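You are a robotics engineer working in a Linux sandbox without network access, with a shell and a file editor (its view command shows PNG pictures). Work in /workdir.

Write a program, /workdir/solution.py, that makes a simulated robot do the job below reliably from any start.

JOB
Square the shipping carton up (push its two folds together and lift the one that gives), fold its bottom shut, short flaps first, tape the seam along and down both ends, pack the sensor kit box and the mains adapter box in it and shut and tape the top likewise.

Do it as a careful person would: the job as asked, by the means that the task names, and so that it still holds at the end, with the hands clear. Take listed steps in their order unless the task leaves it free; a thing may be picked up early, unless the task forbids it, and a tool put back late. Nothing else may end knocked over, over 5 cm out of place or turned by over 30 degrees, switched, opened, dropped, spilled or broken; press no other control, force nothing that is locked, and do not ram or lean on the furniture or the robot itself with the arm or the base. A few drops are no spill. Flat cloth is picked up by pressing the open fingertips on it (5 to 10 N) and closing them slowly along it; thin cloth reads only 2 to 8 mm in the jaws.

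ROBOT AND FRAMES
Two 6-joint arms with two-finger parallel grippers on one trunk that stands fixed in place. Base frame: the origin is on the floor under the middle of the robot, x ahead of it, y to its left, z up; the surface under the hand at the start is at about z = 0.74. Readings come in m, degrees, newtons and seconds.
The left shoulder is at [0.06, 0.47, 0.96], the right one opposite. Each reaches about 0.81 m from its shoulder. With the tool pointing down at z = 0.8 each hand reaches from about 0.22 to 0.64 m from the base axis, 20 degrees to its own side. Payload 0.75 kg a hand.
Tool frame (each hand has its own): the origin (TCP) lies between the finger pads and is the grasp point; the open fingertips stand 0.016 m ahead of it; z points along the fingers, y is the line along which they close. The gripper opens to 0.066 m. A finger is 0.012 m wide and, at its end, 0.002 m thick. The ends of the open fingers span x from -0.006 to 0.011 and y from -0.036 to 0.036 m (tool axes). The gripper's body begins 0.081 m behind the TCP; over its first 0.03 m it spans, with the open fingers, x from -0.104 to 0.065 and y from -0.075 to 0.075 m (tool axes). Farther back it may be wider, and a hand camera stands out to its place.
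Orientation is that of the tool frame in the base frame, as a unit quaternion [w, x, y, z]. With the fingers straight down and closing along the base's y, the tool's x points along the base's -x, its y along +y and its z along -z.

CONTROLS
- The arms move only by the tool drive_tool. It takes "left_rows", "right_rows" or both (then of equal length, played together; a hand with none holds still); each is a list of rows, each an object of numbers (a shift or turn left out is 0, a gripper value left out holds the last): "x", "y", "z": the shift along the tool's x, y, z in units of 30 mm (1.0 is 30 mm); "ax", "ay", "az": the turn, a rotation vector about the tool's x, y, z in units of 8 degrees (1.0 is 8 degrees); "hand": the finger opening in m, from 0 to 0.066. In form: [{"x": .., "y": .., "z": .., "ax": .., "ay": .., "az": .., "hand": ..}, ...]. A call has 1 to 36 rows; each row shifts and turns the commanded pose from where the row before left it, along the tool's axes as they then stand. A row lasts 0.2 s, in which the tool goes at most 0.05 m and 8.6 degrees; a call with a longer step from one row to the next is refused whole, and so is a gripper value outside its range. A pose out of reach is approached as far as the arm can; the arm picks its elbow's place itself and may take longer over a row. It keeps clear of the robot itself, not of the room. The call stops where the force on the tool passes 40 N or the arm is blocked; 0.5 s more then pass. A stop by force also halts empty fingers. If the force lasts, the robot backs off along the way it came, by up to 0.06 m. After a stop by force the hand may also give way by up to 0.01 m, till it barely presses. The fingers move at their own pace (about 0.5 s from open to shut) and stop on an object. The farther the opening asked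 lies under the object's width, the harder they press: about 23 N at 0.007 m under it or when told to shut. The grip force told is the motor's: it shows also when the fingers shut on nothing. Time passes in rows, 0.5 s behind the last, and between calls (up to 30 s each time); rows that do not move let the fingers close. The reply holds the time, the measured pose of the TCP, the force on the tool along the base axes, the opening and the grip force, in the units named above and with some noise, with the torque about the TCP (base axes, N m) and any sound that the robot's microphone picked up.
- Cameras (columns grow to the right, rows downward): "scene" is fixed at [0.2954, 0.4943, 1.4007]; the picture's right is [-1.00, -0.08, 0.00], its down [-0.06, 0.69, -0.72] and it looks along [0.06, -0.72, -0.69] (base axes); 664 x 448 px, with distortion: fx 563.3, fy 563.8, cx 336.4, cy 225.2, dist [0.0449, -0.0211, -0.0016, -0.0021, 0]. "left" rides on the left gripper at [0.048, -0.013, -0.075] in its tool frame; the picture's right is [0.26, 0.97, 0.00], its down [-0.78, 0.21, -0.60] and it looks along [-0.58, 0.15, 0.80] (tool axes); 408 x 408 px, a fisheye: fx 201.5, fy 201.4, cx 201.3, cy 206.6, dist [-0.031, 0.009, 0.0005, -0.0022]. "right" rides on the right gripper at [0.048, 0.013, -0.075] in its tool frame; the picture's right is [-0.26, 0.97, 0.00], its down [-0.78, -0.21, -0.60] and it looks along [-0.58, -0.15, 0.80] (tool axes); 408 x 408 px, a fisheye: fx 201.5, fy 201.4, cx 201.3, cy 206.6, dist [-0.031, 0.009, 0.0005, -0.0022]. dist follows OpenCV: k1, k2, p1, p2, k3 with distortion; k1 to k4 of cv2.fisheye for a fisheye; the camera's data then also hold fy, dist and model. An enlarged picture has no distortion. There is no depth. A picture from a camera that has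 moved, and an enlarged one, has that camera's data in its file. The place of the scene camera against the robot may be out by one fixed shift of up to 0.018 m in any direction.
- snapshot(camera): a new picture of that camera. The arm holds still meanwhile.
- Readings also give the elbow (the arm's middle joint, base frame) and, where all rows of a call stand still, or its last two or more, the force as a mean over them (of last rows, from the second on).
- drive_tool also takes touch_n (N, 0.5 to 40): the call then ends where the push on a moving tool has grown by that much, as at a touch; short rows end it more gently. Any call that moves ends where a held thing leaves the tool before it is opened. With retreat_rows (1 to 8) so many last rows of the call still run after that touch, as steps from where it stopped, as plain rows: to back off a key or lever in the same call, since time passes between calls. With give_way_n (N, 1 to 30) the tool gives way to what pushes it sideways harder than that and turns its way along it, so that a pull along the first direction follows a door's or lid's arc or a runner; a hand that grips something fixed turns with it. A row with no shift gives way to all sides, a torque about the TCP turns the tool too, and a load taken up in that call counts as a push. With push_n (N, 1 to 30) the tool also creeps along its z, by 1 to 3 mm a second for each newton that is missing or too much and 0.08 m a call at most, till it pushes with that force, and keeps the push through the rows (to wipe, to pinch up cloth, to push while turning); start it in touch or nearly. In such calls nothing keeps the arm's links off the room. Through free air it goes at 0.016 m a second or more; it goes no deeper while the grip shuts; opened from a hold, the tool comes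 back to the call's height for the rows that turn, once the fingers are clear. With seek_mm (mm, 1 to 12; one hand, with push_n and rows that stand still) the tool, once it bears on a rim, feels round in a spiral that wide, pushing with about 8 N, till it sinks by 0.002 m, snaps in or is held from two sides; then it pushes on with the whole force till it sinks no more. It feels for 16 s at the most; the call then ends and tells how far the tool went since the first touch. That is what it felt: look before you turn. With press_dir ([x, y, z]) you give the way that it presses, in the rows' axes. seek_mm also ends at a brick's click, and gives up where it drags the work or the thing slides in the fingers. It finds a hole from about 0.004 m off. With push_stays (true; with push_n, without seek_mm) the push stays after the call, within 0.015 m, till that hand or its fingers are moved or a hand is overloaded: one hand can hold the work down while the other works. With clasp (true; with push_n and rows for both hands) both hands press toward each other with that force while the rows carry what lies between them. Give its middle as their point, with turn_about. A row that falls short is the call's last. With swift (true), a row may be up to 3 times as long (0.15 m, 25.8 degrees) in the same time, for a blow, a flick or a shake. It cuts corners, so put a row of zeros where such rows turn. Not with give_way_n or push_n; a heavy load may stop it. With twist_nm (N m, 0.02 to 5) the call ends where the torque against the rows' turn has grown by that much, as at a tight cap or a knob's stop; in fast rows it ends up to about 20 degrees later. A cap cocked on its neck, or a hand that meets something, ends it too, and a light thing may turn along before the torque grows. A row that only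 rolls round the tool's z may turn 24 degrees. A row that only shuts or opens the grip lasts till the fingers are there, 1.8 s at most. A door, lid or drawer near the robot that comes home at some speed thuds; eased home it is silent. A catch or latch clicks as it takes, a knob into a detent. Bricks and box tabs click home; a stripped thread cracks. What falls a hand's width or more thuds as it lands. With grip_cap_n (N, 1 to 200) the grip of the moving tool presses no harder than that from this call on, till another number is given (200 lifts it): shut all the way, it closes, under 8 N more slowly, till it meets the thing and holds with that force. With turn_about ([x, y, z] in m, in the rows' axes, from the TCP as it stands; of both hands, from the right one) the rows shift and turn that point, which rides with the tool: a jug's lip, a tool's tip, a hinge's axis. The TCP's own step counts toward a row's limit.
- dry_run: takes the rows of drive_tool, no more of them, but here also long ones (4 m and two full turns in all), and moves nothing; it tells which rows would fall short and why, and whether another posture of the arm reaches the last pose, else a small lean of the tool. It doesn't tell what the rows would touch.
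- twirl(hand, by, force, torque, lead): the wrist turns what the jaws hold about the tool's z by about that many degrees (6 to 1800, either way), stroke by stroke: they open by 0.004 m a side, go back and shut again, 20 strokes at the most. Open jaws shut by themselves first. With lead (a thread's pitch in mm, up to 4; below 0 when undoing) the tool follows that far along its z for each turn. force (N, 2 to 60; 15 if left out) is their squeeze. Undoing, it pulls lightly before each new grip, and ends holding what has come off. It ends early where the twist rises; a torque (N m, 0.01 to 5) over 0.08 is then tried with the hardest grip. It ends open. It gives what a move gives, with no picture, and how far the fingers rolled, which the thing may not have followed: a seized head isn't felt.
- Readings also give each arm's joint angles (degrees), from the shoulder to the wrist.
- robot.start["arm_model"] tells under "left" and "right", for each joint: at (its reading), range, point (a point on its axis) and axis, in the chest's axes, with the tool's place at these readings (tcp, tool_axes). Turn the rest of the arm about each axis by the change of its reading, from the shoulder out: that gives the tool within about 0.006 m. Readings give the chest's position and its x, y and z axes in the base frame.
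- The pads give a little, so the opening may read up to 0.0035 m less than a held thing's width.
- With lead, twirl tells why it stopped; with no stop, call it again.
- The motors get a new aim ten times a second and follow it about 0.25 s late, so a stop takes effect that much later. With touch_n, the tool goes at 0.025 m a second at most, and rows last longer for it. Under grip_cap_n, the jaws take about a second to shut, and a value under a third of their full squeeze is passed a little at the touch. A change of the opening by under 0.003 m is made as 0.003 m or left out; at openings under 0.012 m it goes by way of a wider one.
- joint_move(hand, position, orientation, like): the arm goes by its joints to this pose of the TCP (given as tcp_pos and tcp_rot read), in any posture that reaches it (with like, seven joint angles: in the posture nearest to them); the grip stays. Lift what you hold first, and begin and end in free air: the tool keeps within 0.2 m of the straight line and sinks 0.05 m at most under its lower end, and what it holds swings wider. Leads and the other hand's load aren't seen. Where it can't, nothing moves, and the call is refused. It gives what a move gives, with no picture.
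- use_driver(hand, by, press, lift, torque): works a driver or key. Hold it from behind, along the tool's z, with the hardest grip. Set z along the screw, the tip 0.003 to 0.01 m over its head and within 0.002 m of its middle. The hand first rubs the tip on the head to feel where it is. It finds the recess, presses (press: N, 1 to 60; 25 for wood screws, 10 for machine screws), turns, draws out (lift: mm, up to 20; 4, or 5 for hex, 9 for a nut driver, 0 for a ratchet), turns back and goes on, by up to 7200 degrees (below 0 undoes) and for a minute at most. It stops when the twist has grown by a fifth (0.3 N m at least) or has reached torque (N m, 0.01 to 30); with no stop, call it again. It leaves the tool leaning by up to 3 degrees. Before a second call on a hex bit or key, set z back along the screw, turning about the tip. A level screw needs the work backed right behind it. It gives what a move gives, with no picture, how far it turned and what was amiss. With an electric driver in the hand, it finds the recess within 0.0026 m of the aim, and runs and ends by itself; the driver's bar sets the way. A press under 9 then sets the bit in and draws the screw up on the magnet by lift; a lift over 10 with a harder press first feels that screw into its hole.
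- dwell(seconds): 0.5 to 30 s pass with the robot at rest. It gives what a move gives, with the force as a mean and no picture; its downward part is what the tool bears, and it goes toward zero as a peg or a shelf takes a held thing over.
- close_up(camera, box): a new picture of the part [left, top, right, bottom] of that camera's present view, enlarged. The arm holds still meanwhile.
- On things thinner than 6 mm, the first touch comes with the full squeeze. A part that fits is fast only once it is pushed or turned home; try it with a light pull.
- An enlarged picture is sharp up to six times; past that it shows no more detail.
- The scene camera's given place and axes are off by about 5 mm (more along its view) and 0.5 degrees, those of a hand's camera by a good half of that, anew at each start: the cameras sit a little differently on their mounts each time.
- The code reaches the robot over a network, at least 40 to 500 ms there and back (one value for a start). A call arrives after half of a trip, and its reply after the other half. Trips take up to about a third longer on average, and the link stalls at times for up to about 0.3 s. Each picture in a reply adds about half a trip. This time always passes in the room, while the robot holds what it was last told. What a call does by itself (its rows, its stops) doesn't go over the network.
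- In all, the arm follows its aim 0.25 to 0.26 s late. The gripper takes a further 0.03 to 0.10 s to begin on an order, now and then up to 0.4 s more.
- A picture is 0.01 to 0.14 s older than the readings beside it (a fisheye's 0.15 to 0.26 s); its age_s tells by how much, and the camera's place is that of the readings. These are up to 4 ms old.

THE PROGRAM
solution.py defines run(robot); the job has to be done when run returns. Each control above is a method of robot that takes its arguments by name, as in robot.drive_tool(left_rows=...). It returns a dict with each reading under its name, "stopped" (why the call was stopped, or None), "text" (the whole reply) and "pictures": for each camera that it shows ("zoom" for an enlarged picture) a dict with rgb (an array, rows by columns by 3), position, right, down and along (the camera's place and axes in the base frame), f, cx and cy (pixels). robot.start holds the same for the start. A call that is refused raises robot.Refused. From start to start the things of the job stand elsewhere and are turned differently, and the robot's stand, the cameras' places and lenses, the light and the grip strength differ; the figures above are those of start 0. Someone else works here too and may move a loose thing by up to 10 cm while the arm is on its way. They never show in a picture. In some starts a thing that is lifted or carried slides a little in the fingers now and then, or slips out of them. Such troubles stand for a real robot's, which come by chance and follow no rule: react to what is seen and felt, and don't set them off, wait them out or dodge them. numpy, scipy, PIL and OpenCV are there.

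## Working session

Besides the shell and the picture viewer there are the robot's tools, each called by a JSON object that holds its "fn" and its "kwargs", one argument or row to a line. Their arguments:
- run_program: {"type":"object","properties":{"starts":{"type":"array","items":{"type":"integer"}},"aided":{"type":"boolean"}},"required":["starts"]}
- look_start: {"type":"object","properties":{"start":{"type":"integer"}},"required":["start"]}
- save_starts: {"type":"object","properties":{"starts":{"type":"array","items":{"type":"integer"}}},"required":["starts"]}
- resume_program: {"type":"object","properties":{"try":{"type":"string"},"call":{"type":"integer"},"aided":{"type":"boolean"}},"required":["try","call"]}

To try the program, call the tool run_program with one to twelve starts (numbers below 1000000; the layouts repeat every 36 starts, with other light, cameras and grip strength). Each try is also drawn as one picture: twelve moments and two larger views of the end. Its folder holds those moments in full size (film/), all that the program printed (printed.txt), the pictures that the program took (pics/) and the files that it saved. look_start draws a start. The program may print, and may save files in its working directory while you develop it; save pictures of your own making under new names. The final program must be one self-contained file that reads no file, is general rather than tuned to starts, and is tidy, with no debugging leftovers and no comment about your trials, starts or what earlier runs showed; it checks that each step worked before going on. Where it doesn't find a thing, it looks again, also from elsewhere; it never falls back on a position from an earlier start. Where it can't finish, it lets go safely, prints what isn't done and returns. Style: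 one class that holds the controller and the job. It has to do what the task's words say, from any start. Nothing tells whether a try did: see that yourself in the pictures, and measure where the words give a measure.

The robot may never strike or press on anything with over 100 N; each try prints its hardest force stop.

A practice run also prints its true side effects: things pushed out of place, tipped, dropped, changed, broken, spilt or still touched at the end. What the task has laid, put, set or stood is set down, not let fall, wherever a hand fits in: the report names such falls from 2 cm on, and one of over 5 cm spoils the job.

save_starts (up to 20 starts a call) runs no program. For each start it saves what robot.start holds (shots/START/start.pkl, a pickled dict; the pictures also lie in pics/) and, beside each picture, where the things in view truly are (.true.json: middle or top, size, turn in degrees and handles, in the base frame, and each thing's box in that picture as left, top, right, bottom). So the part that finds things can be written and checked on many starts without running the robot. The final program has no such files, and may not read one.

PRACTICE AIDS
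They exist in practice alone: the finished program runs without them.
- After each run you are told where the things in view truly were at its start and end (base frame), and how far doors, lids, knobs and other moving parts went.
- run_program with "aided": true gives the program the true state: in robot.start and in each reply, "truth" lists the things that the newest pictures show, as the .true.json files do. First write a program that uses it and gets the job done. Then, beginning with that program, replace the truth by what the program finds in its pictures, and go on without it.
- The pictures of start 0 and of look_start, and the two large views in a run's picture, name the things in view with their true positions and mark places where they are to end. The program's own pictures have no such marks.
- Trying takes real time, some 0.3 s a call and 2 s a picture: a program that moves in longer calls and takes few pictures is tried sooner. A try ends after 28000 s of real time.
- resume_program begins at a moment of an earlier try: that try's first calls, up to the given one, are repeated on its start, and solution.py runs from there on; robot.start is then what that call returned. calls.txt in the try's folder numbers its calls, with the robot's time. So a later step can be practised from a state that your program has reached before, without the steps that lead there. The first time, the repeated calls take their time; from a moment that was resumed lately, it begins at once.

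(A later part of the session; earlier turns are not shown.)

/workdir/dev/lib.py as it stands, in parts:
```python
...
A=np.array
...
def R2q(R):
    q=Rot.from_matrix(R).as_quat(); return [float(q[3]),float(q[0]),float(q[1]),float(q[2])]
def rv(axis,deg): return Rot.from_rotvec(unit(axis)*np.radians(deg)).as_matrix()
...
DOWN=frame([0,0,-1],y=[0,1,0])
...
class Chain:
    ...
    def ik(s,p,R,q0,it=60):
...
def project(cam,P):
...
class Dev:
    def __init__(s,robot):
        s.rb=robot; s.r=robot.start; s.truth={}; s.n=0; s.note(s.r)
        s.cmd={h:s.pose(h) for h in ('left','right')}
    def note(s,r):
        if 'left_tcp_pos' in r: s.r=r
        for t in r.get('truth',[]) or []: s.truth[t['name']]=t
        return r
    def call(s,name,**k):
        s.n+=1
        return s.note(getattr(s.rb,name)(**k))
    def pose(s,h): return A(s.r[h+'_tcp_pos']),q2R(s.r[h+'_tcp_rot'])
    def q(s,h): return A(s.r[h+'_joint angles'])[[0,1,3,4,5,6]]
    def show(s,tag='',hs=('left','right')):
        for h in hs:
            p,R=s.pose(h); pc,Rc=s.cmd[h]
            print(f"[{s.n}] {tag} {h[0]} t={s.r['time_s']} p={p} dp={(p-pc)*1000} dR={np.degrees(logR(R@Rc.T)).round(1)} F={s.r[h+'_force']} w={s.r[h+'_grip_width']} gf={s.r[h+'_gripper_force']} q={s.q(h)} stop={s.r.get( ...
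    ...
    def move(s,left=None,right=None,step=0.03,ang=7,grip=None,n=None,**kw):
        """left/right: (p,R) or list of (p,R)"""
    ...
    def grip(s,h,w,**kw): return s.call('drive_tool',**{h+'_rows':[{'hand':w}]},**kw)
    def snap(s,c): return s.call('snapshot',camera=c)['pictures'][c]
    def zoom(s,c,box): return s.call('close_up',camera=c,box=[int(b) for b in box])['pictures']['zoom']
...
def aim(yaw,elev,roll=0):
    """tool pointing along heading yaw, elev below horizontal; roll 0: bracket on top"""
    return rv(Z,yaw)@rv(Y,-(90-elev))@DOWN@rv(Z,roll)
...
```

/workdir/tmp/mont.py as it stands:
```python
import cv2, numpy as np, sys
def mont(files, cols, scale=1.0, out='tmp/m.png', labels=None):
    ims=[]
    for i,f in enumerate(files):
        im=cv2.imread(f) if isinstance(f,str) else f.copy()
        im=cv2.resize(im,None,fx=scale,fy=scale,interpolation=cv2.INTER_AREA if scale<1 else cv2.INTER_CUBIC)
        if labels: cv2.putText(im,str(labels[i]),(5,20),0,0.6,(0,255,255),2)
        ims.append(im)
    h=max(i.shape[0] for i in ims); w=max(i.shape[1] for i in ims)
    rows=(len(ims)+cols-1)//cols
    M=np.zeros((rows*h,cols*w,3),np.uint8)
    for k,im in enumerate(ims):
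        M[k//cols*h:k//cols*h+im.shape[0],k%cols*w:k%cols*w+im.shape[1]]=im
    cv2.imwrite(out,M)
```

View /workdir/tmp/m.png

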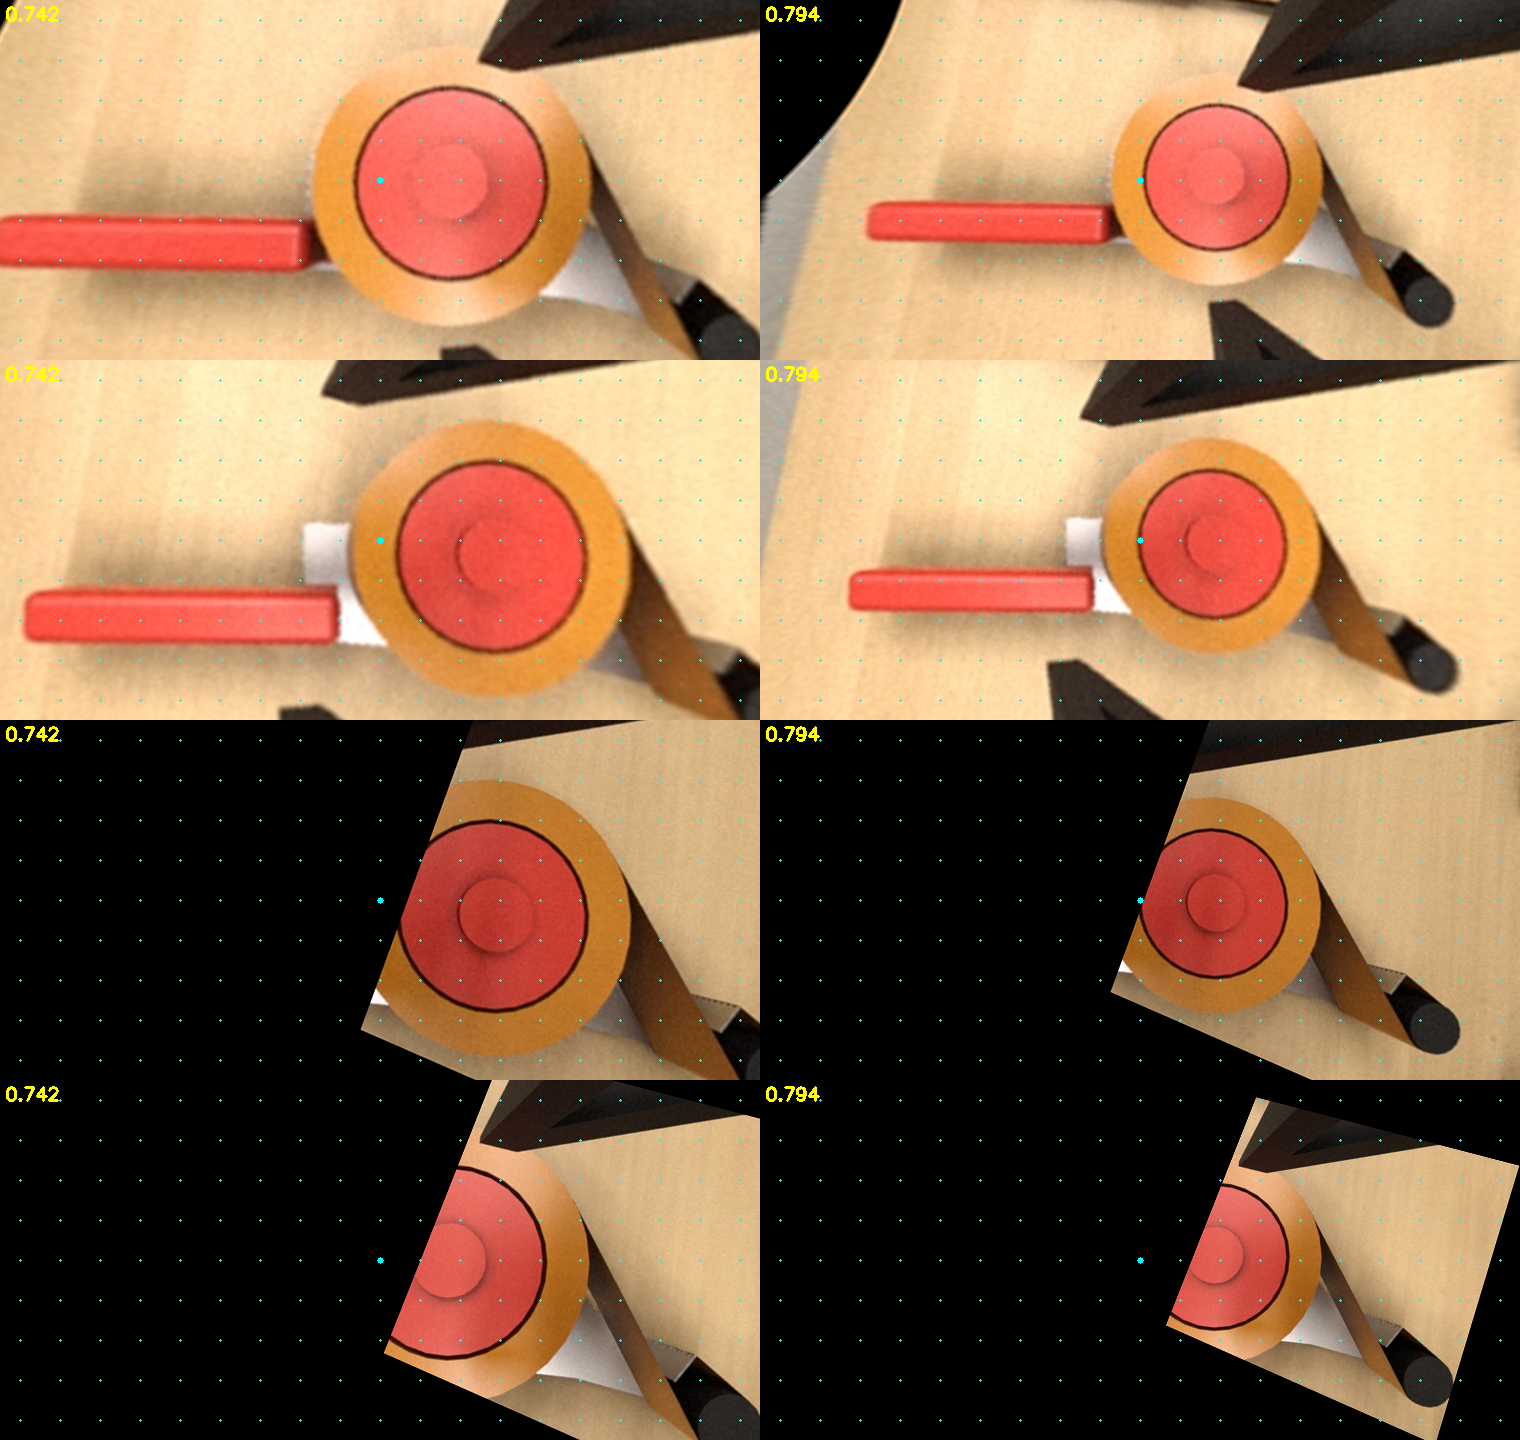

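```bash
cd /workdir; cat >> dev/lib.py <<'E'
def look(d,cam,P,half=60,c=None):
    c=c or (d.rb.start['pictures'].get('scene') if cam=='scene' else None) or d.snap(cam)
    H,W=c['rgb'].shape[:2]; u=project(c,P)[0]; hx=half*W/H
    u=np.clip(u,[hx,half],[W-1-hx,H-1-half])
    return d.zoom(cam,[u[0]-hx,u[1]-half,u[0]+hx,u[1]+half])
def gun(d):
    g=d.truth.get('red tape gun'); return f"gun {g['centre']} yaw={g['yaw']} tilt={g['tilt']} h={g['handles']}" if g else ''
E
cat > solution.py <<'E'
import sys; sys.path.insert(0,'/workdir/dev')
from lib import *
def run(robot):
    d=Dev(robot)
    d.move(left=([0.3,0.45,1.1],DOWN))
    G=rv(Z,8); H=A([0.344,-0.485,0.769])
    R=aim(8,45); p=H+G@A([0.038,0,-0.003])
    d.move(right=(p+[0,0,0.1],R)); d.show('above',['right']); d.snap('right'); print(gun(d))
    d.move(right=(p,R),step=0.015); d.show('at',['right']); d.snap('right')
    look(d,'scene',p)
    d.grip('right',0.0); d.show('shut',['right']); print(gun(d))
    d.move(right=(p+[0,0,0.04],R),step=0.005); d.show('lift',['right']); print(gun(d))
    d.move(right=(p+[0,0,0.12],R),step=0.01); d.show('lift',['right']); print(gun(d))
    r=d.call('dwell',seconds=3); print(r['right_mean force'],r['right_wrist_torque'],gun(d))
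    look(d,'scene',p+[0.05,0,0.1],90); d.snap('right')
    # gun frame -> tool
    Rg=G.T@R; pg=G.T@(p-H)-A([0.234,-0.033,0])
    def at(roller,Gw): return (A(roller)+Gw@pg,Gw@Rg)
    Gv=np.column_stack([-Z,-Y,-X])
    d.move(right=(p+[0,0,0.25],R),step=0.02)
    d.move(right=at([0.56,-0.45,0.83],Gv),step=0.02,ang=5); d.show('vert',['right']); print(gun(d))
    look(d,'scene',[0.56,-0.45,0.93],120); d.snap('right'); print(gun(d))
E
```

```text
(no output)
```

{"fn": "run_program", "kwargs": {
  "starts": [6],
  "aided": true
}}

```text
start 6: the program ran to its end; ended at 26 s after 16 calls; force stops 0; side effects: none; picture: runs/008_start6/film.png
truly, at the start (base frame, m): shipping carton middle [0.376, -0.065, 0.742], turned -90.0 degrees; sensor kit box middle [0.6, 0.076, 0.76], turned 90.0 degrees; shipping carton inside top [0.331, -0.065, 0.818], turned -90.0 degrees; mains adapter box middle [0.329, 0.132, 0.76], turned 146.0 degrees; shipping carton back wall middle [0.376, -0.215, 0.751], turned to 178.0 degrees (shut 90.0, open 0.0); shipping carton back bottom flap middle [0.287, -0.215, 0.751], turned to 0.0 degrees (shut 90.0, open 0.0); blue patch plug middle [0.422, 0.248, 0.746], turned -90.0 degrees; shipping carton back top flap middle [0.464, -0.215, 0.751], turned to 0.0 degrees (shut 90.0, open 0.0); blue patch lead middle [0.313, 0.272, 0.743]; blue patch plug middle [0.422, 0.296, 0.746], turned -90.0 degrees; shipping carton left wall middle [0.376, -0.035, 0.748], turned to 2.0 degrees (shut 90.0, open 0.0); shipping carton front bottom flap middle [0.287, -0.065, 0.742], turned to 0.0 degrees (shut 90.0, open 0.0); black patch plug middle [0.422, 0.352, 0.746], turned -90.0 degrees; shipping carton front top flap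 middle [0.464, -0.065, 0.742], turned to 0.0 degrees (shut 90.0, open 0.0); shipping carton left bottom flap middle [0.291, -0.035, 0.748], turned to 0.0 degrees (shut 90.0, open 0.0); shipping carton left top flap middle [0.46, -0.035, 0.748], turned to 0.0 degrees (shut 90.0, open 0.0)
truly, at the end (base frame, m): shipping carton middle [0.376, -0.065, 0.742], turned -90.0 degrees; sensor kit box middle [0.6, 0.076, 0.76], turned 90.0 degrees; shipping carton inside top [0.331, -0.065, 0.818], turned -90.0 degrees; mains adapter box middle [0.329, 0.132, 0.76], turned 146.0 degrees; green patch lead middle [0.313, 0.48, 0.743]; red tape gun middle [0.434, -0.455, 0.769], turned 8.0 degrees; black patch lead middle [0.313, 0.376, 0.743]; green patch plug middle [0.422, 0.456, 0.746], turned -90.0 degrees; black patch plug middle [0.422, 0.4, 0.746], turned -90.0 degrees; green patch plug middle [0.422, 0.504, 0.746], turned -90.0 degrees; black patch plug middle [0.422, 0.352, 0.746], turned -90.0 degrees; blue patch lead middle [0.313, 0.272, 0.743]; blue patch plug middle [0.422, 0.296, 0.746], turned -90.0 degrees; blue patch plug middle [0.422, 0.248, 0.746], turned -90.0 degrees; reject bin middle [0.775, -0.62, 0.79], turned -93.0 degrees; shipping carton back top flap middle [0.464, -0.215, 0.751], turned to 0.0 degrees (shut 90.0, open 0.0)
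truly, parts that move: shipping carton back wall turns from 90 (shut) to 0 (open) degrees: 178 at the start, 178 to 178 on the way, 178 at the end; shipping carton back bottom flap turns from 90 (shut) to 0 (open) degrees: 0 at the start, 0 to 0 on the way, 0 at the end; shipping carton back top flap turns from 90 (shut) to 0 (open) degrees: 0 at the start, 0 to 0 on the way, 0 at the end; shipping carton left wall turns from 90 (shut) to 0 (open) degrees: 2 at the start, 2 to 2 on the way, 2 at the end; shipping carton front bottom flap turns from 90 (shut) to 0 (open) degrees: 0 at the start, 0 to 0 on the way, 0 at the end; shipping carton front top flap turns from 90 (shut) to 0 (open) degrees: 0 at the start, 0 to 0 on the way, 0 at the end; shipping carton left bottom flap turns from 90 (shut) to 0 (open) degrees: 0 at the start, 0 to 0 on the way, 0 at the end; shipping carton left top flap turns from 90 (shut) to 0 (open) degrees: 0 at the start, 0 to 0 on the way, 0 at the end
[2] above r t=5.4 p=[ 0.3801 -0.4356  0.8897] dp=[-1.5302 44.1114 23.7   ] dR=[ 0.1  6.  -0.5] F=[0.5, 0.0, 1.8] w=0.066 gf=0.1 q=[  4.6 -12.5 149.9  33.8   4.4 -35.5] stop=None
gun [0.434, -0.455, 0.769] yaw=8.0 tilt=0 h=[[0.344, -0.485, 0.769]]
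[4] at r t=6.5 p=[ 0.3796 -0.4376  0.881 ] dp=[ -2.0302  42.1114 115.    ] dR=[ 0.1  6.3 -1.6] F=[0.5, -1.4, 1.3] w=0.066 gf=0.0 q=[  4.7 -10.7 150.5  49.8   2.3 -50.5] stop=None
[7] shut r t=8.0 p=[ 0.379  -0.4374  0.8801] dp=[ -2.6302  42.3114 114.1   ] dR=[ 0.3  6.5 -1.7] F=[0.7, 0.1, -0.8] w=0.0 gf=24.3 q=[  4.8 -10.6 150.6  49.    2.2 -49.4] stop=None
gun [0.434, -0.455, 0.769] yaw=8.0 tilt=0 h=[[0.344, -0.485, 0.769]]
[8] lift r t=10.4 p=[ 0.3773 -0.4376  0.9104] dp=[ -4.3302  42.1114 104.4   ] dR=[-0.3  7.7 -1.4] F=[0.1, -0.4, -3.7] w=0.0 gf=24.1 q=[  4.8 -16.8 147.4   7.9  12.3  -8.7] stop=None
gun [0.434, -0.455, 0.769] yaw=8.0 tilt=0 h=[[0.344, -0.485, 0.769]]
[9] lift r t=12.6 p=[ 0.388  -0.4363  0.989 ] dp=[  6.3698  43.4114 103.    ] dR=[-0.3  7.7 -1.1] F=[0.6, 0.0, -3.4] w=0.0 gf=24.4 q=[  4.7 -24.5 136.    3.6  31.4  -4.3] stop=None
gun [0.434, -0.455, 0.769] yaw=8.0 tilt=0 h=[[0.344, -0.485, 0.769]]
[0.39, 0.19, -3.09] [-0.02, -0.08, 0.03] gun [0.434, -0.455, 0.769] yaw=8.0 tilt=0 h=[[0.344, -0.485, 0.769]]
[14] vert r t=26.0 p=[ 0.5853 -0.4452  1.1093] dp=[22.3 37.8 83.3] dR=[ 0.   7.7 -1.9] F=[-5.5, 0.5, -2.4] w=0.0 gf=24.6 q=[   4.1    9.    76.9   -4.4   56.9 -173. ] stop=None
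gun [0.434, -0.455, 0.769] yaw=8.0 tilt=0 h=[[0.344, -0.485, 0.769]]
gun [0.434, -0.455, 0.769] yaw=8.0 tilt=0 h=[[0.344, -0.485, 0.769]]
```

View /workdir/runs/008_start6/film.png

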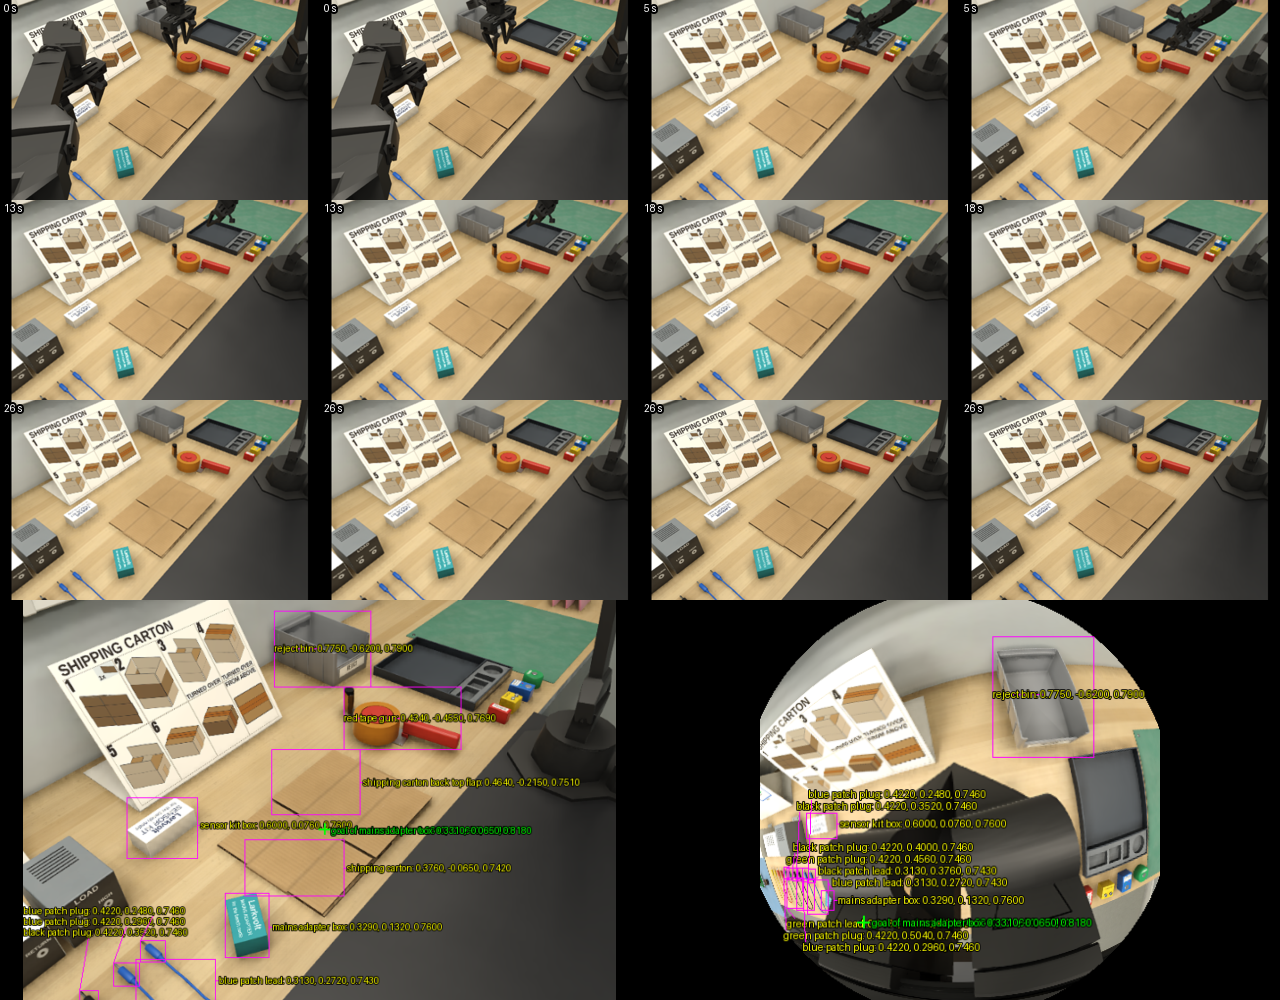

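```bash
cd /workdir; cat > solution.py <<'E'
import sys; sys.path.insert(0,'/workdir/dev')
from lib import *
def run(robot):
    d=Dev(robot)
    ch=Chain(robot.start['arm_model']['right'])
    d.move(right=([0.4,-0.47,1.0],DOWN))
    first=True
    for x in (0.33,0.38,0.43):
      for el in (80,70,60,50,45,40,30):
        for roll in (0,):
            R=aim(8,el,roll); p=A([x,-0.48,0.766])
            rows=d.rows(d.cmd['right'],[(p+[0,0,0.2],R),(p+[0,0,0.1],R),(p+[0,0,0.05],R),(p,R)])
            r=d.call('dry_run',right_rows=rows)
            if first: print(r); first=False
            q,e=ch.ik(p,R,[0,20,110,0,30,0])
            print(x,el,roll,q.round(),round(e,4),r['text'][:260].replace('\n',' '))
E
```

```text
(no output)
```

{"fn": "run_program", "kwargs": {
  "starts": [6]
}}

```text
start 6: the program ran to its end; ended at 5 s after 22 calls; force stops 0; side effects: none; picture: runs/009_start6/film.png
truly, at the start (base frame, m): shipping carton middle [0.376, -0.065, 0.742], turned -90.0 degrees; sensor kit box middle [0.6, 0.076, 0.76], turned 90.0 degrees; shipping carton inside top [0.331, -0.065, 0.818], turned -90.0 degrees; mains adapter box middle [0.329, 0.132, 0.76], turned 146.0 degrees; shipping carton back wall middle [0.376, -0.215, 0.751], turned to 178.0 degrees (shut 90.0, open 0.0); shipping carton back bottom flap middle [0.287, -0.215, 0.751], turned to 0.0 degrees (shut 90.0, open 0.0); blue patch plug middle [0.422, 0.248, 0.746], turned -90.0 degrees; shipping carton back top flap middle [0.464, -0.215, 0.751], turned to 0.0 degrees (shut 90.0, open 0.0); blue patch lead middle [0.313, 0.272, 0.743]; blue patch plug middle [0.422, 0.296, 0.746], turned -90.0 degrees; shipping carton left wall middle [0.376, -0.035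, 0.748], turned to 2.0 degrees (shut 90.0, open 0.0); shipping carton front bottom flap middle [0.287, -0.065, 0.742], turned to 0.0 degrees (shut 90.0, open 0.0); black patch plug middle [0.422, 0.352, 0.746], turned -90.0 degrees; shipping carton front top flap middle [0.464, -0.065, 0.742], turned to 0.0 degrees (shut 90.0, open 0.0); shipping carton left bottom flap middle [0.291, -0.035, 0.748], turned to 0.0 degrees (shut 90.0, open 0.0); shipping carton left top flap middle [0.46, -0.035, 0.748], turned to 0.0 degrees (shut 90.0, open 0.0)
truly, at the end (base frame, m): shipping carton middle [0.376, -0.065, 0.742], turned -90.0 degrees; sensor kit box middle [0.6, 0.076, 0.76], turned 90.0 degrees; shipping carton inside top [0.331, -0.065, 0.818], turned -90.0 degrees; mains adapter box middle [0.329, 0.132, 0.76], turned 146.0 degrees; red tape gun middle [0.434, -0.455, 0.769], turned 8.0 degrees; blue patch plug middle [0.422, 0.248, 0.746], turned -90.0 degrees; blue patch lead middle [0.313, 0.272, 0.743]; blue patch plug middle [0.422, 0.296, 0.746], turned -90.0 degrees; black patch plug middle [0.422, 0.352, 0.746], turned -90.0 degrees; black patch lead middle [0.313, 0.376, 0.743]; shipping carton right wall middle [0.376, -0.245, 0.744], turned to 2.0 degrees (shut 90.0, open 0.0); shipping carton left wall middle [0.376, -0.035, 0.748], turned to 2.0 degrees (shut 90.0, open 0.0); fuse pack middle [0.269, -0.672, 0.757], turned 178.0 degrees; black patch plug middle [0.422, 0.4, 0.746], turned -90.0 degrees; shipping carton left bottom flap middle [0.291, -0.035, 0.748], turned to 0.0 degrees (shut 90.0, open 0.0); shipping carton left top flap middle [0.46, -0.035, 0.748], turned to 0.0 degrees (shut 90.0, open 0.0)
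truly, parts that move: shipping carton back wall turns from 90 (shut) to 0 (open) degrees: 178 at the start, 178 to 178 on the way, 178 at the end; shipping carton back bottom flap turns from 90 (shut) to 0 (open) degrees: 0 at the start, 0 to 0 on the way, 0 at the end; shipping carton back top flap turns from 90 (shut) to 0 (open) degrees: 0 at the start, 0 to 0 on the way, 0 at the end; shipping carton left wall turns from 90 (shut) to 0 (open) degrees: 2 at the start, 2 to 2 on the way, 2 at the end; shipping carton front bottom flap turns from 90 (shut) to 0 (open) degrees: 0 at the start, 0 to 0 on the way, 0 at the end; shipping carton front top flap turns from 90 (shut) to 0 (open) degrees: 0 at the start, 0 to 0 on the way, 0 at the end; shipping carton left bottom flap turns from 90 (shut) to 0 (open) degrees: 0 at the start, 0 to 0 on the way, 0 at the end; shipping carton left top flap turns from 90 (shut) to 0 (open) degrees: 0 at the start, 0 to 0 on the way, 0 at the end
row 4: joint 6 at its end (1 is at the shoulder); short by 0.023 m and 0.0 degrees; another posture of the arm reaches the last pose)
0.33 45 0 [-13.  26. 164. -18. -55.  -4.] 0.0 right hand would fall short: row 4 (row 4: joint 6 at its end (1 is at the shoulder); short by 0.041 m and 0.0 degrees; another posture of the arm reaches the last pose)
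0.33 40 0 [-15.  33. 165. -19. -66.  -7.] 0.0 right hand would fall short: row 3, 4 (row 3: joint 6 at its end (1 is at the shoulder); short by 0.009 m and 0.0 degrees; no clear posture reaches the last pose from here; it does with the tool turned by [-8.0, 10.0, -8.0] degrees about the base axes)
0.33 30 0 [-19.  47. 164. -23. -88. -14.] 0.0 right hand would fall short: row 3, 4 (row 3: joint 6 at its end (1 is at the shoulder); short by 0.043 m and 0.0 degrees; no clear posture reaches the last pose from here; it does with the tool turned by [-2.0, 15.0, 0.0] degrees about the base axes)
0.38 80 0 [ -3.  17. 135.   6.  18. -17.] 0.0 every row is in reach
0.38 70 0 [ -4.  16. 142.  59.   5. -70.] 0.0 every row is in reach
0.38 60 0 [ -6.  17. 148. -26. -16.  13.] 0.0 every row is in reach
0.38 50 0 [ -8.  21. 153. -18. -34.   3.] 0.0 every row is in reach
0.38 45 0 [ -9.  25. 155. -17. -44.   0.] 0.0 right hand would fall short: row 4 (row 4: joint 6 at its end (1 is at the shoulder); short by 0.017 m and 1.0 degrees; another posture of the arm reaches the last pose)
0.38 40 0 [-11.  29. 156. -17. -55.  -2.] 0.0 right hand would fall short: row 4 (row 4: joint 6 at its end (1 is at the shoulder); short by 0.039 m and 0.0 degrees; another posture of the arm reaches the last pose)
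0.38 30 0 [-13.  39. 157. -19. -75.  -6.] 0.0 right hand would fall short: row 3, 4 (row 3: joint 6 at its end (1 is at the shoulder); short by 0.027 m and 1.0 degrees; another posture of the arm reaches the last pose)
0.43 80 0 [ -3.  23. 124.   5.  24. -15.] 0.0 every row is in reach
0.43 70 0 [ -4.  21. 131.  26.   9. -36.] 0.0 every row is in reach
0.43 60 0 [  -5.   21.  138.  141.   10. -153.] 0.0 every row is in reach
0.43 50 0 [ -7.  24. 143. -21. -27.   7.] 0.0 every row is in reach
0.43 45 0 [ -7.  26. 145. -18. -36.   4.] 0.0 every row is in reach
0.43 40 0 [ -8.  29. 147. -17. -46.   2.] 0.0 every row is in reach
0.43 30 0 [-10.  37. 148. -17. -65.  -2.] 0.0 right hand would fall short: row 4 (row 4: joint 6 at its end (1 is at the shoulder); short by 0.051 m and 1.0 degrees; another posture of the arm reaches the last pose)
```

```bash
cd /workdir; python3 - <<'E'
s=open('dev/lib.py').read()
s=s.replace("""        return s.note(getattr(s.rb,name)(**k))
""","""        r=s.note(getattr(s.rb,name)(**k))
        ex=[l for l in r['text'].split('\\n') if not l.startswith(('time_s','left_','right_','chest','left joints allow','right joints allow')) and name not in ('close_up','snapshot','dry_run')]
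        if ex: print(f'  !![{s.n}]',' / '.join(ex)[:400])
        return r
    def jmove(s,h,p,R,like=None):
        k={} if like is None else {'like':[float(v) for v in np.insert(A(like,float),2,0)]}
        r=s.call('joint_move',hand=h,position=[float(v) for v in p],orientation=R2q(R),**k); s.cmd[h]=(A(p,float),R); return r
""")
s=s.replace("s.cmd={h:s.pose(h) for h in ('left','right')}","s.cmd={h:s.pose(h) for h in ('left','right')}\n        m=pickle.load(open('/workdir/shots/0/start.pkl','rb'))['arm_model']; s.ch={h:Chain(m[h]) for h in m}")
open('dev/lib.py','w').write(s)
E
cat > solution.py <<'E'
import sys; sys.path.insert(0,'/workdir/dev')
from lib import *
def run(robot):
    d=Dev(robot)
    d.move(left=([0.3,0.45,1.1],DOWN))
    G=rv(Z,8); H=A([0.344,-0.485,0.769])
    R=aim(8,45); p=H+G@A([0.038,0,-0.003])
    d.move(right=(p+[0,0,0.1],R)); d.show('above',['right'])
    q,e=d.ch['right'].ik(p+[0,0,0.06],R,[0,20,150,0,-30,0]); print(q)
    d.jmove('right',p+[0,0,0.06],R,q); d.show('above',['right']); d.snap('right'); print(gun(d))
    d.move(right=(p,R),step=0.015); d.show('at',['right']); d.snap('right')
    look(d,'scene',p)
    d.grip('right',0.0); d.show('shut',['right']); print(gun(d))
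    d.move(right=(p+[0,0,0.04],R),step=0.005); d.show('lift',['right']); print(gun(d))
    d.move(right=(p+[0,0,0.12],R),step=0.01); d.show('lift',['right']); print(gun(d))
    r=d.call('dwell',seconds=3); print(r['right_mean force'],r['right_wrist_torque'],gun(d))
    look(d,'scene',p+[0.05,0,0.1],90); d.snap('right')
    # gun frame -> tool
    Rg=G.T@R; pg=G.T@(p-H)-A([0.234,-0.033,0])
    def at(roller,Gw): return (A(roller)+Gw@pg,Gw@Rg)
    Gv=np.column_stack([-Z,X,-Y])
    d.move(right=(p+[0,0,0.25],R),step=0.02); d.show('up',['right']); print(gun(d))
    d.move(right=at([0.56,-0.38,0.83],Gv),step=0.02,ang=5); d.show('vert',['right']); print(gun(d))
    look(d,'scene',[0.56,-0.38,0.93],120); d.snap('right'); print(gun(d))
E
cat > tmp/v.py <<'E'
import sys,glob,os; sys.path.insert(0,'/workdir/tmp')
from mont import mont
# usage: v.py run pattern cols scale [slice]
run=sorted(glob.glob(f'/workdir/runs/{sys.argv[1]}*'))[-1]
pats=sys.argv[2].split(',')
f=sorted({x for p in pats for x in glob.glob(f'{run}/pics/*{p}*.png') if not os.path.basename(x).startswith('000')})
if len(sys.argv)>5: f=eval('f['+sys.argv[5]+']')
mont(f,int(sys.argv[3]),float(sys.argv[4]),'/workdir/tmp/m.png',[os.path.basename(x)[:-4] for x in f]); print(len(f))
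E
```

```text
(no output)
```

{"fn": "run_program", "kwargs": {
  "starts": [6],
  "aided": true
}}

```text
start 6: the program ran to its end; ended at 23 s after 17 calls; force stops 0; side effects: pk gun is still touched; picture: runs/010_start6/film.png
truly, at the start (base frame, m): shipping carton middle [0.376, -0.065, 0.742], turned -90.0 degrees; sensor kit box middle [0.6, 0.076, 0.76], turned 90.0 degrees; shipping carton inside top [0.331, -0.065, 0.818], turned -90.0 degrees; mains adapter box middle [0.329, 0.132, 0.76], turned 146.0 degrees; shipping carton back wall middle [0.376, -0.215, 0.751], turned to 178.0 degrees (shut 90.0, open 0.0); shipping carton back bottom flap middle [0.287, -0.215, 0.751], turned to 0.0 degrees (shut 90.0, open 0.0); blue patch plug middle [0.422, 0.248, 0.746], turned -90.0 degrees; shipping carton back top flap middle [0.464, -0.215, 0.751], turned to 0.0 degrees (shut 90.0, open 0.0); blue patch lead middle [0.313, 0.272, 0.743]; blue patch plug middle [0.422, 0.296, 0.746], turned -90.0 degrees; shipping carton left wall middle [0.376, -0.035, 0.748], turned to 2.0 degrees (shut 90.0, open 0.0); shipping carton front bottom flap middle [0.287, -0.065, 0.742], turned to 0.0 degrees (shut 90.0, open 0.0); black patch plug middle [0.422, 0.352, 0.746], turned -90.0 degrees; shipping carton front top flap middle [0.464, -0.065, 0.742], turned to 0.0 degrees (shut 90.0, open 0.0); shipping carton left bottom flap middle [0.291, -0.035, 0.748], turned to 0.0 degrees (shut 90.0, open 0.0); shipping carton left top flap middle [0.46, -0.035, 0.748], turned to 0.0 degrees (shut 90.0, open 0.0)
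truly, at the end (base frame, m): shipping carton middle [0.376, -0.065, 0.742], turned -90.0 degrees; sensor kit box middle [0.6, 0.076, 0.76], turned 90.0 degrees; shipping carton inside top [0.331, -0.065, 0.818], turned -90.0 degrees; mains adapter box middle [0.329, 0.132, 0.76], turned 146.0 degrees; red tape gun middle [0.477, -0.451, 1.006], turned 3.0 degrees; shipping carton right wall middle [0.376, -0.245, 0.744], turned to 2.0 degrees (shut 90.0, open 0.0); shipping carton right top flap middle [0.461, -0.245, 0.744], turned to -0.0 degrees (shut 90.0, open 0.0); fuse pack middle [0.269, -0.672, 0.757], turned 178.0 degrees; green patch lead middle [0.313, 0.48, 0.743]; shipping carton back wall middle [0.376, -0.215, 0.751], turned to 178.0 degrees (shut 90.0, open 0.0); shipping carton back top flap middle [0.464, -0.215, 0.751], turned to 0.0 degrees (shut 90.0, open 0.0); black patch lead middle [0.313, 0.376, 0.743]; green patch plug middle [0.422, 0.456, 0.746], turned -90.0 degrees; black patch plug middle [0.422, 0.4, 0.746], turned -90.0 degrees; green patch plug middle [0.422, 0.504, 0.746], turned -90.0 degrees; shipping carton back bottom flap middle [0.287, -0.215, 0.751], turned to 0.0 degrees (shut 90.0, open 0.0)
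truly, parts that move: shipping carton back wall turns from 90 (shut) to 0 (open) degrees: 178 at the start, 178 to 178 on the way, 178 at the end; shipping carton back bottom flap turns from 90 (shut) to 0 (open) degrees: 0 at the start, 0 to 0 on the way, 0 at the end; shipping carton back top flap turns from 90 (shut) to 0 (open) degrees: 0 at the start, 0 to 0 on the way, 0 at the end; shipping carton left wall turns from 90 (shut) to 0 (open) degrees: 2 at the start, 2 to 2 on the way, 2 at the end; shipping carton front bottom flap turns from 90 (shut) to 0 (open) degrees: 0 at the start, 0 to 0 on the way, 0 at the end; shipping carton front top flap turns from 90 (shut) to 0 (open) degrees: 0 at the start, 0 to 0 on the way, 0 at the end; shipping carton left bottom flap turns from 90 (shut) to 0 (open) degrees: 0 at the start, 0 to 0 on the way, 0 at the end; shipping carton left top flap turns from 90 (shut) to 0 (open) degrees: 0 at the start, 0 to 0 on the way, 0 at the end
  !![2] right hand out of reach, approached as far as the arm can: row 10 (row 10: the arm can't take that pose from this posture; short by 0.016 m and 2.0 degrees)
[2] above r t=5.4 p=[ 0.3798 -0.4352  0.8896] dp=[-1.8302 44.5114 23.6   ] dR=[ 0.1  6.  -0.9] F=[1.0, -1.3, 1.3] w=0.066 gf=0.1 q=[  5.  -12.5 149.9  29.1   4.1 -30.1] stop=None
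[ -9.1659   5.9185 155.8128 -26.4531 -27.9252  11.3586]
[3] above r t=7.3 p=[ 0.381  -0.4798  0.825 ] dp=[-0.6302 -0.0886 -1.    ] dR=[-0.4  0.2 -0.1] F=[0.9, 0.8, 2.5] w=0.066 gf=0.0 q=[ -8.8   6.  155.8 -25.4 -27.6  10.4] stop=None
gun [0.434, -0.455, 0.769] yaw=8.0 tilt=0 h=[[0.344, -0.485, 0.769]]
[5] at r t=9.1 p=[ 0.3745 -0.4778  0.7626] dp=[-7.1302  1.9114 -3.4   ] dR=[0.3 1.1 0.1] F=[-3.8, 0.0, 6.6] w=0.066 gf=0.1 q=[ -9.   25.1 155.2 -17.5 -44.1   0.4] stop=None
[8] shut r t=10.5 p=[ 0.3764 -0.4777  0.7621] dp=[-5.2302  2.0114 -3.9   ] dR=[0.  0.9 0.2] F=[-0.4, 0.0, 2.2] w=0.022 gf=33.6 q=[ -8.9  25.4 154.9 -17.3 -44.3   0.1] stop=None
gun [0.435, -0.467, 0.769] yaw=10.0 tilt=0 h=[[0.346, -0.501, 0.769]]
[9] lift r t=12.9 p=[ 0.3756 -0.4781  0.7948] dp=[ -6.0302   1.6114 -11.2   ] dR=[-0.2  1.9  0.5] F=[2.8, 0.1, -10.4] w=0.022 gf=32.4 q=[ -9.1  14.1 155.8 -22.2 -33.5   5.7] stop=None
gun [0.435, -0.466, 0.8] yaw=10.0 tilt=1 h=[[0.346, -0.5, 0.802]]
[10] lift r t=15.1 p=[ 0.371  -0.4775  0.8707] dp=[-10.6302   2.2114 -15.3   ] dR=[0.1 2.7 0.4] F=[-0.8, -1.0, -5.8] w=0.0218 gf=32.9 q=[ -9.1  -9.2 154.8 -62.  -13.6  48.4] stop=None
gun [0.433, -0.464, 0.877] yaw=10.0 tilt=2 h=[[0.344, -0.497, 0.878]]
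[0.47, -0.83, -6.14] [-0.12, 0.24, 0.05] gun [0.434, -0.464, 0.878] yaw=10.0 tilt=2 h=[[0.345, -0.497, 0.879]]
[14] up r t=21.0 p=[ 0.375  -0.4776  0.9959] dp=[ -6.6302   2.1114 -20.1   ] dR=[0.1 2.9 0.9] F=[1.5, 0.6, -8.5] w=0.022 gf=32.4 q=[  -9.1  -29.3  140.1 -155.6  -31.   145.4] stop=None
gun [0.441, -0.454, 1.009] yaw=12.0 tilt=4 h=[[0.354, -0.491, 1.007]]
  !![15] right hand out of reach, approached as far as the arm can: row 4 (row 4: joint 6 at its end (1 is at the shoulder); short by 0.003 m and 1.0 degrees)
[15] vert r t=22.4 p=[ 0.4048 -0.4659  1.0015] dp=[-188.2  -88.9  -24.5] dR=[-54.1 -62.5  65.3] F=[-4.7, 0.7, -6.1] w=0.022 gf=33.5 q=[  -4.1  -20.1  128.3 -167.1  -40.2  175.1] stop=None
gun [0.477, -0.452, 1.006] yaw=3.0 tilt=17 h=[[0.385, -0.473, 1.016]]
gun [0.477, -0.451, 1.006] yaw=3.0 tilt=17 h=[[0.385, -0.473, 1.016]]
```

```bash
cd /workdir; python3 tmp/v.py 010 right,zoom 3 0.9; cat runs/010_start6/calls.txt | tail -8
```

```text
7
10 15.1 s drive_tool
11 18.7 s dwell
12 18.8 s close_up
13 18.9 s snapshot
14 21.0 s drive_tool
15 22.4 s drive_tool
16 22.5 s close_up
17 22.6 s snapshot
```

View /workdir/tmp/m.png

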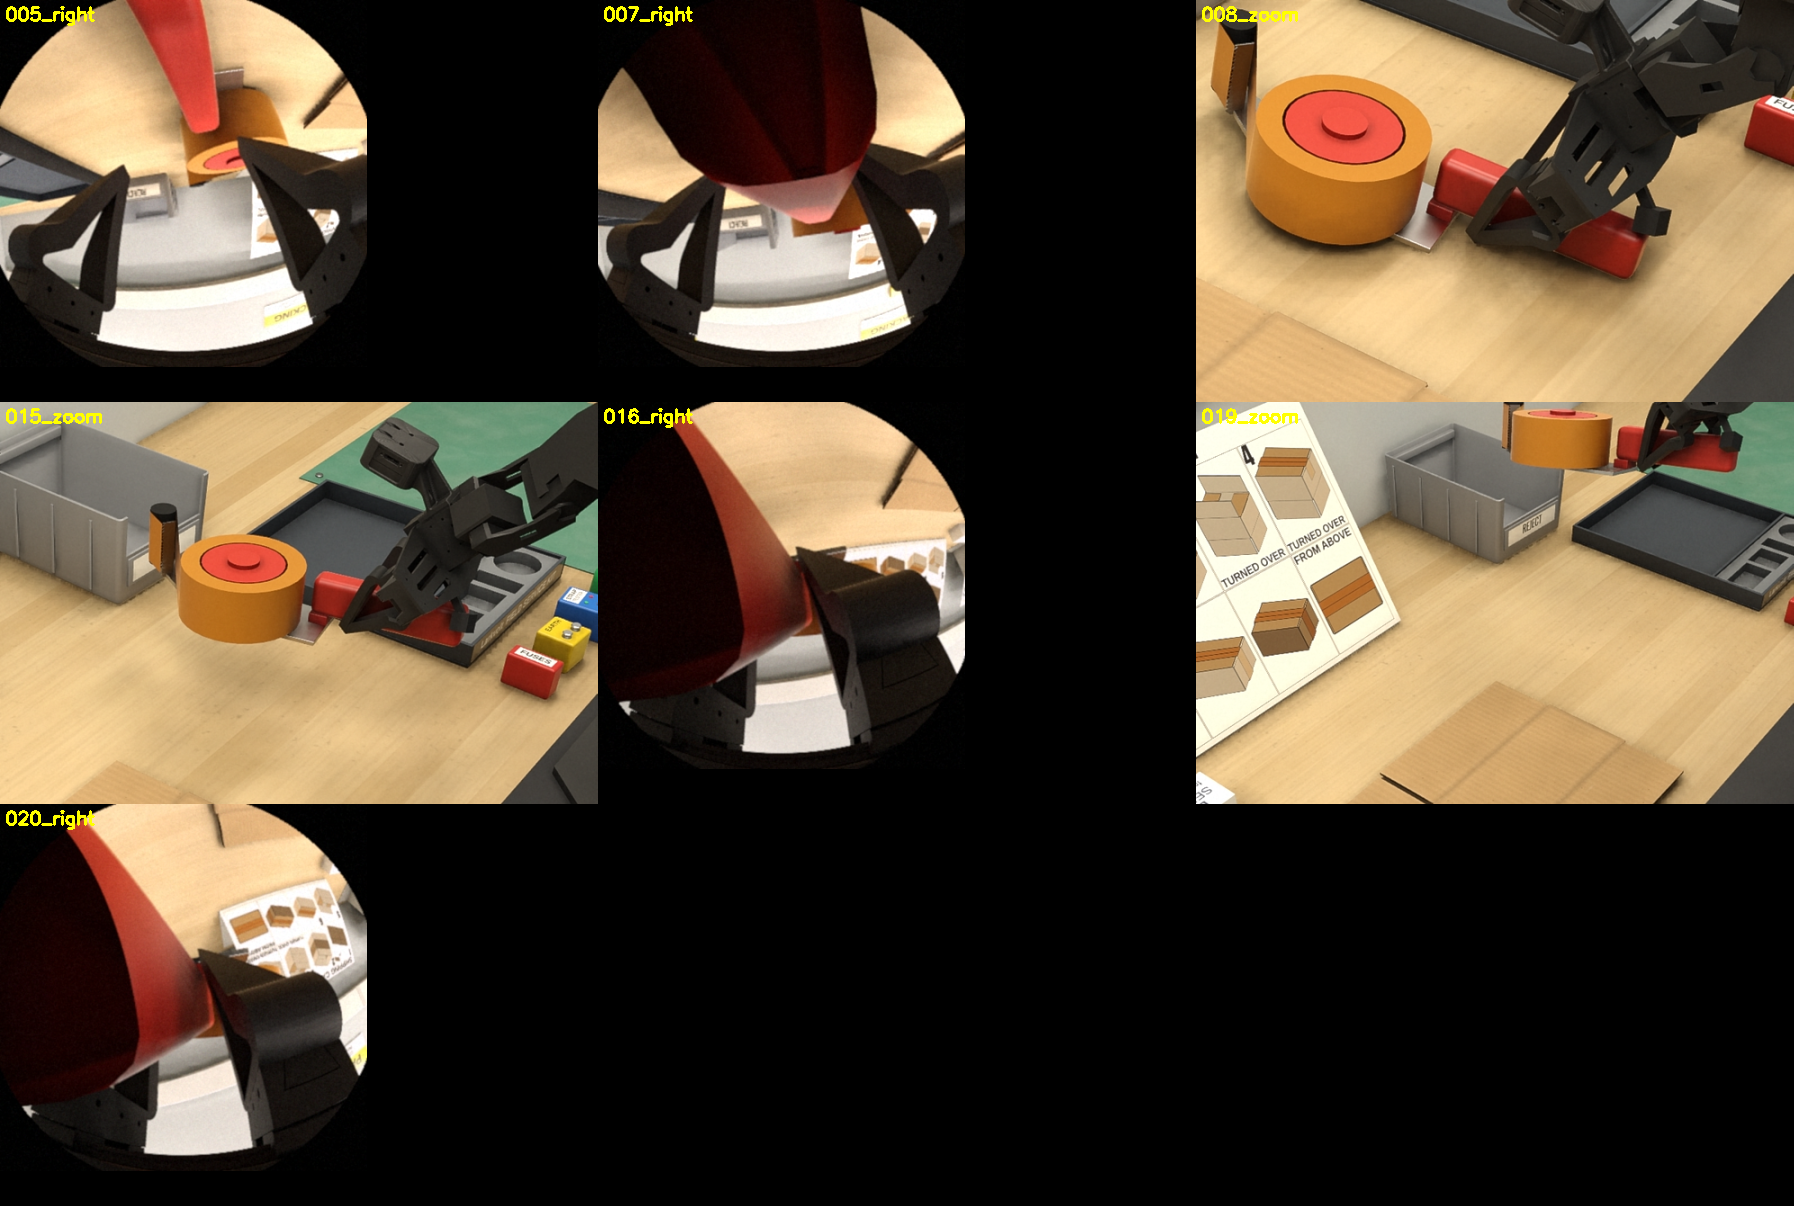

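```bash
cd /workdir; cat >> dev/lib.py <<'E'
def best_ik(ch,p,R,near=None):
    out=[]
    for s in ([0,10,100,0,50,0],[0,10,100,0,-50,0],[20,10,100,90,50,-90],[20,10,100,-90,50,90],[20,10,100,90,-50,90],[20,10,100,-90,-50,-90],[20,10,100,0,50,150],[20,10,100,0,50,-150]):
        q,e=ch.ik(A(p,float),R,s)
        if e<1e-3 and not any(np.abs(q-o).max()<2 for o in out): out.append(q)
    key=(lambda q:np.abs(q[3])+0.3*abs(q[5])) if near is None else (lambda q:np.abs(q-near).sum())
    return sorted(out,key=key)
E
cat > solution.py <<'E'
import sys; sys.path.insert(0,'/workdir/dev')
from lib import *
def run(robot):
    d=Dev(robot)
    G=rv(Z,8); H=A([0.344,-0.485,0.769])
    R=aim(8,45); p=H+G@A([0.038,0,-0.003])
    Rg=G.T@R; pg=G.T@(p-H)-A([0.234,-0.033,0])
    def at(roller,lean=0):
        Gw=rv(Y,-lean)@np.column_stack([-Z,X,-Y]); return (A(roller)+Gw@pg,Gw@Rg)
    P=at([0.57,-0.40,0.85]); s=best_ik(d.ch['right'],*P); print(s)
    d.jmove('right',*P,s[0]); d.show('vert',['right']); print(gun(d))
    RL=aim(-75,5,160); s=best_ik(d.ch['left'],[0.44,-0.17,0.89],RL); print(s)
    d.jmove('left',[0.44,-0.17,0.89],RL,s[0]); d.show('obs',['left'])
    cl=d.snap('left'); sc=d.snap('scene'); print(gun(d))
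    def st(tag):
        d.show(tag,['right']); print('   ',d.r['right_wrist_torque'],gun(d))
    for z in (0.78,0.77,0.762,0.756,0.752,0.748,0.744):
        d.move(right=at([0.57,-0.40,z]),step=0.01); st(z)
    look(d,'left',[0.57,-0.40,0.77],40,cl)
    for x in (0.56,0.55,0.53,0.51,0.48,0.45):
        d.move(right=at([x,-0.40,0.744]),step=0.005); st(x)
        if x in (0.53,0.45): look(d,'left',[0.52,-0.40,0.77],60,cl); look(d,'scene',[0.52,-0.40,0.77],70,sc)
E
```

```text
(no output)
```

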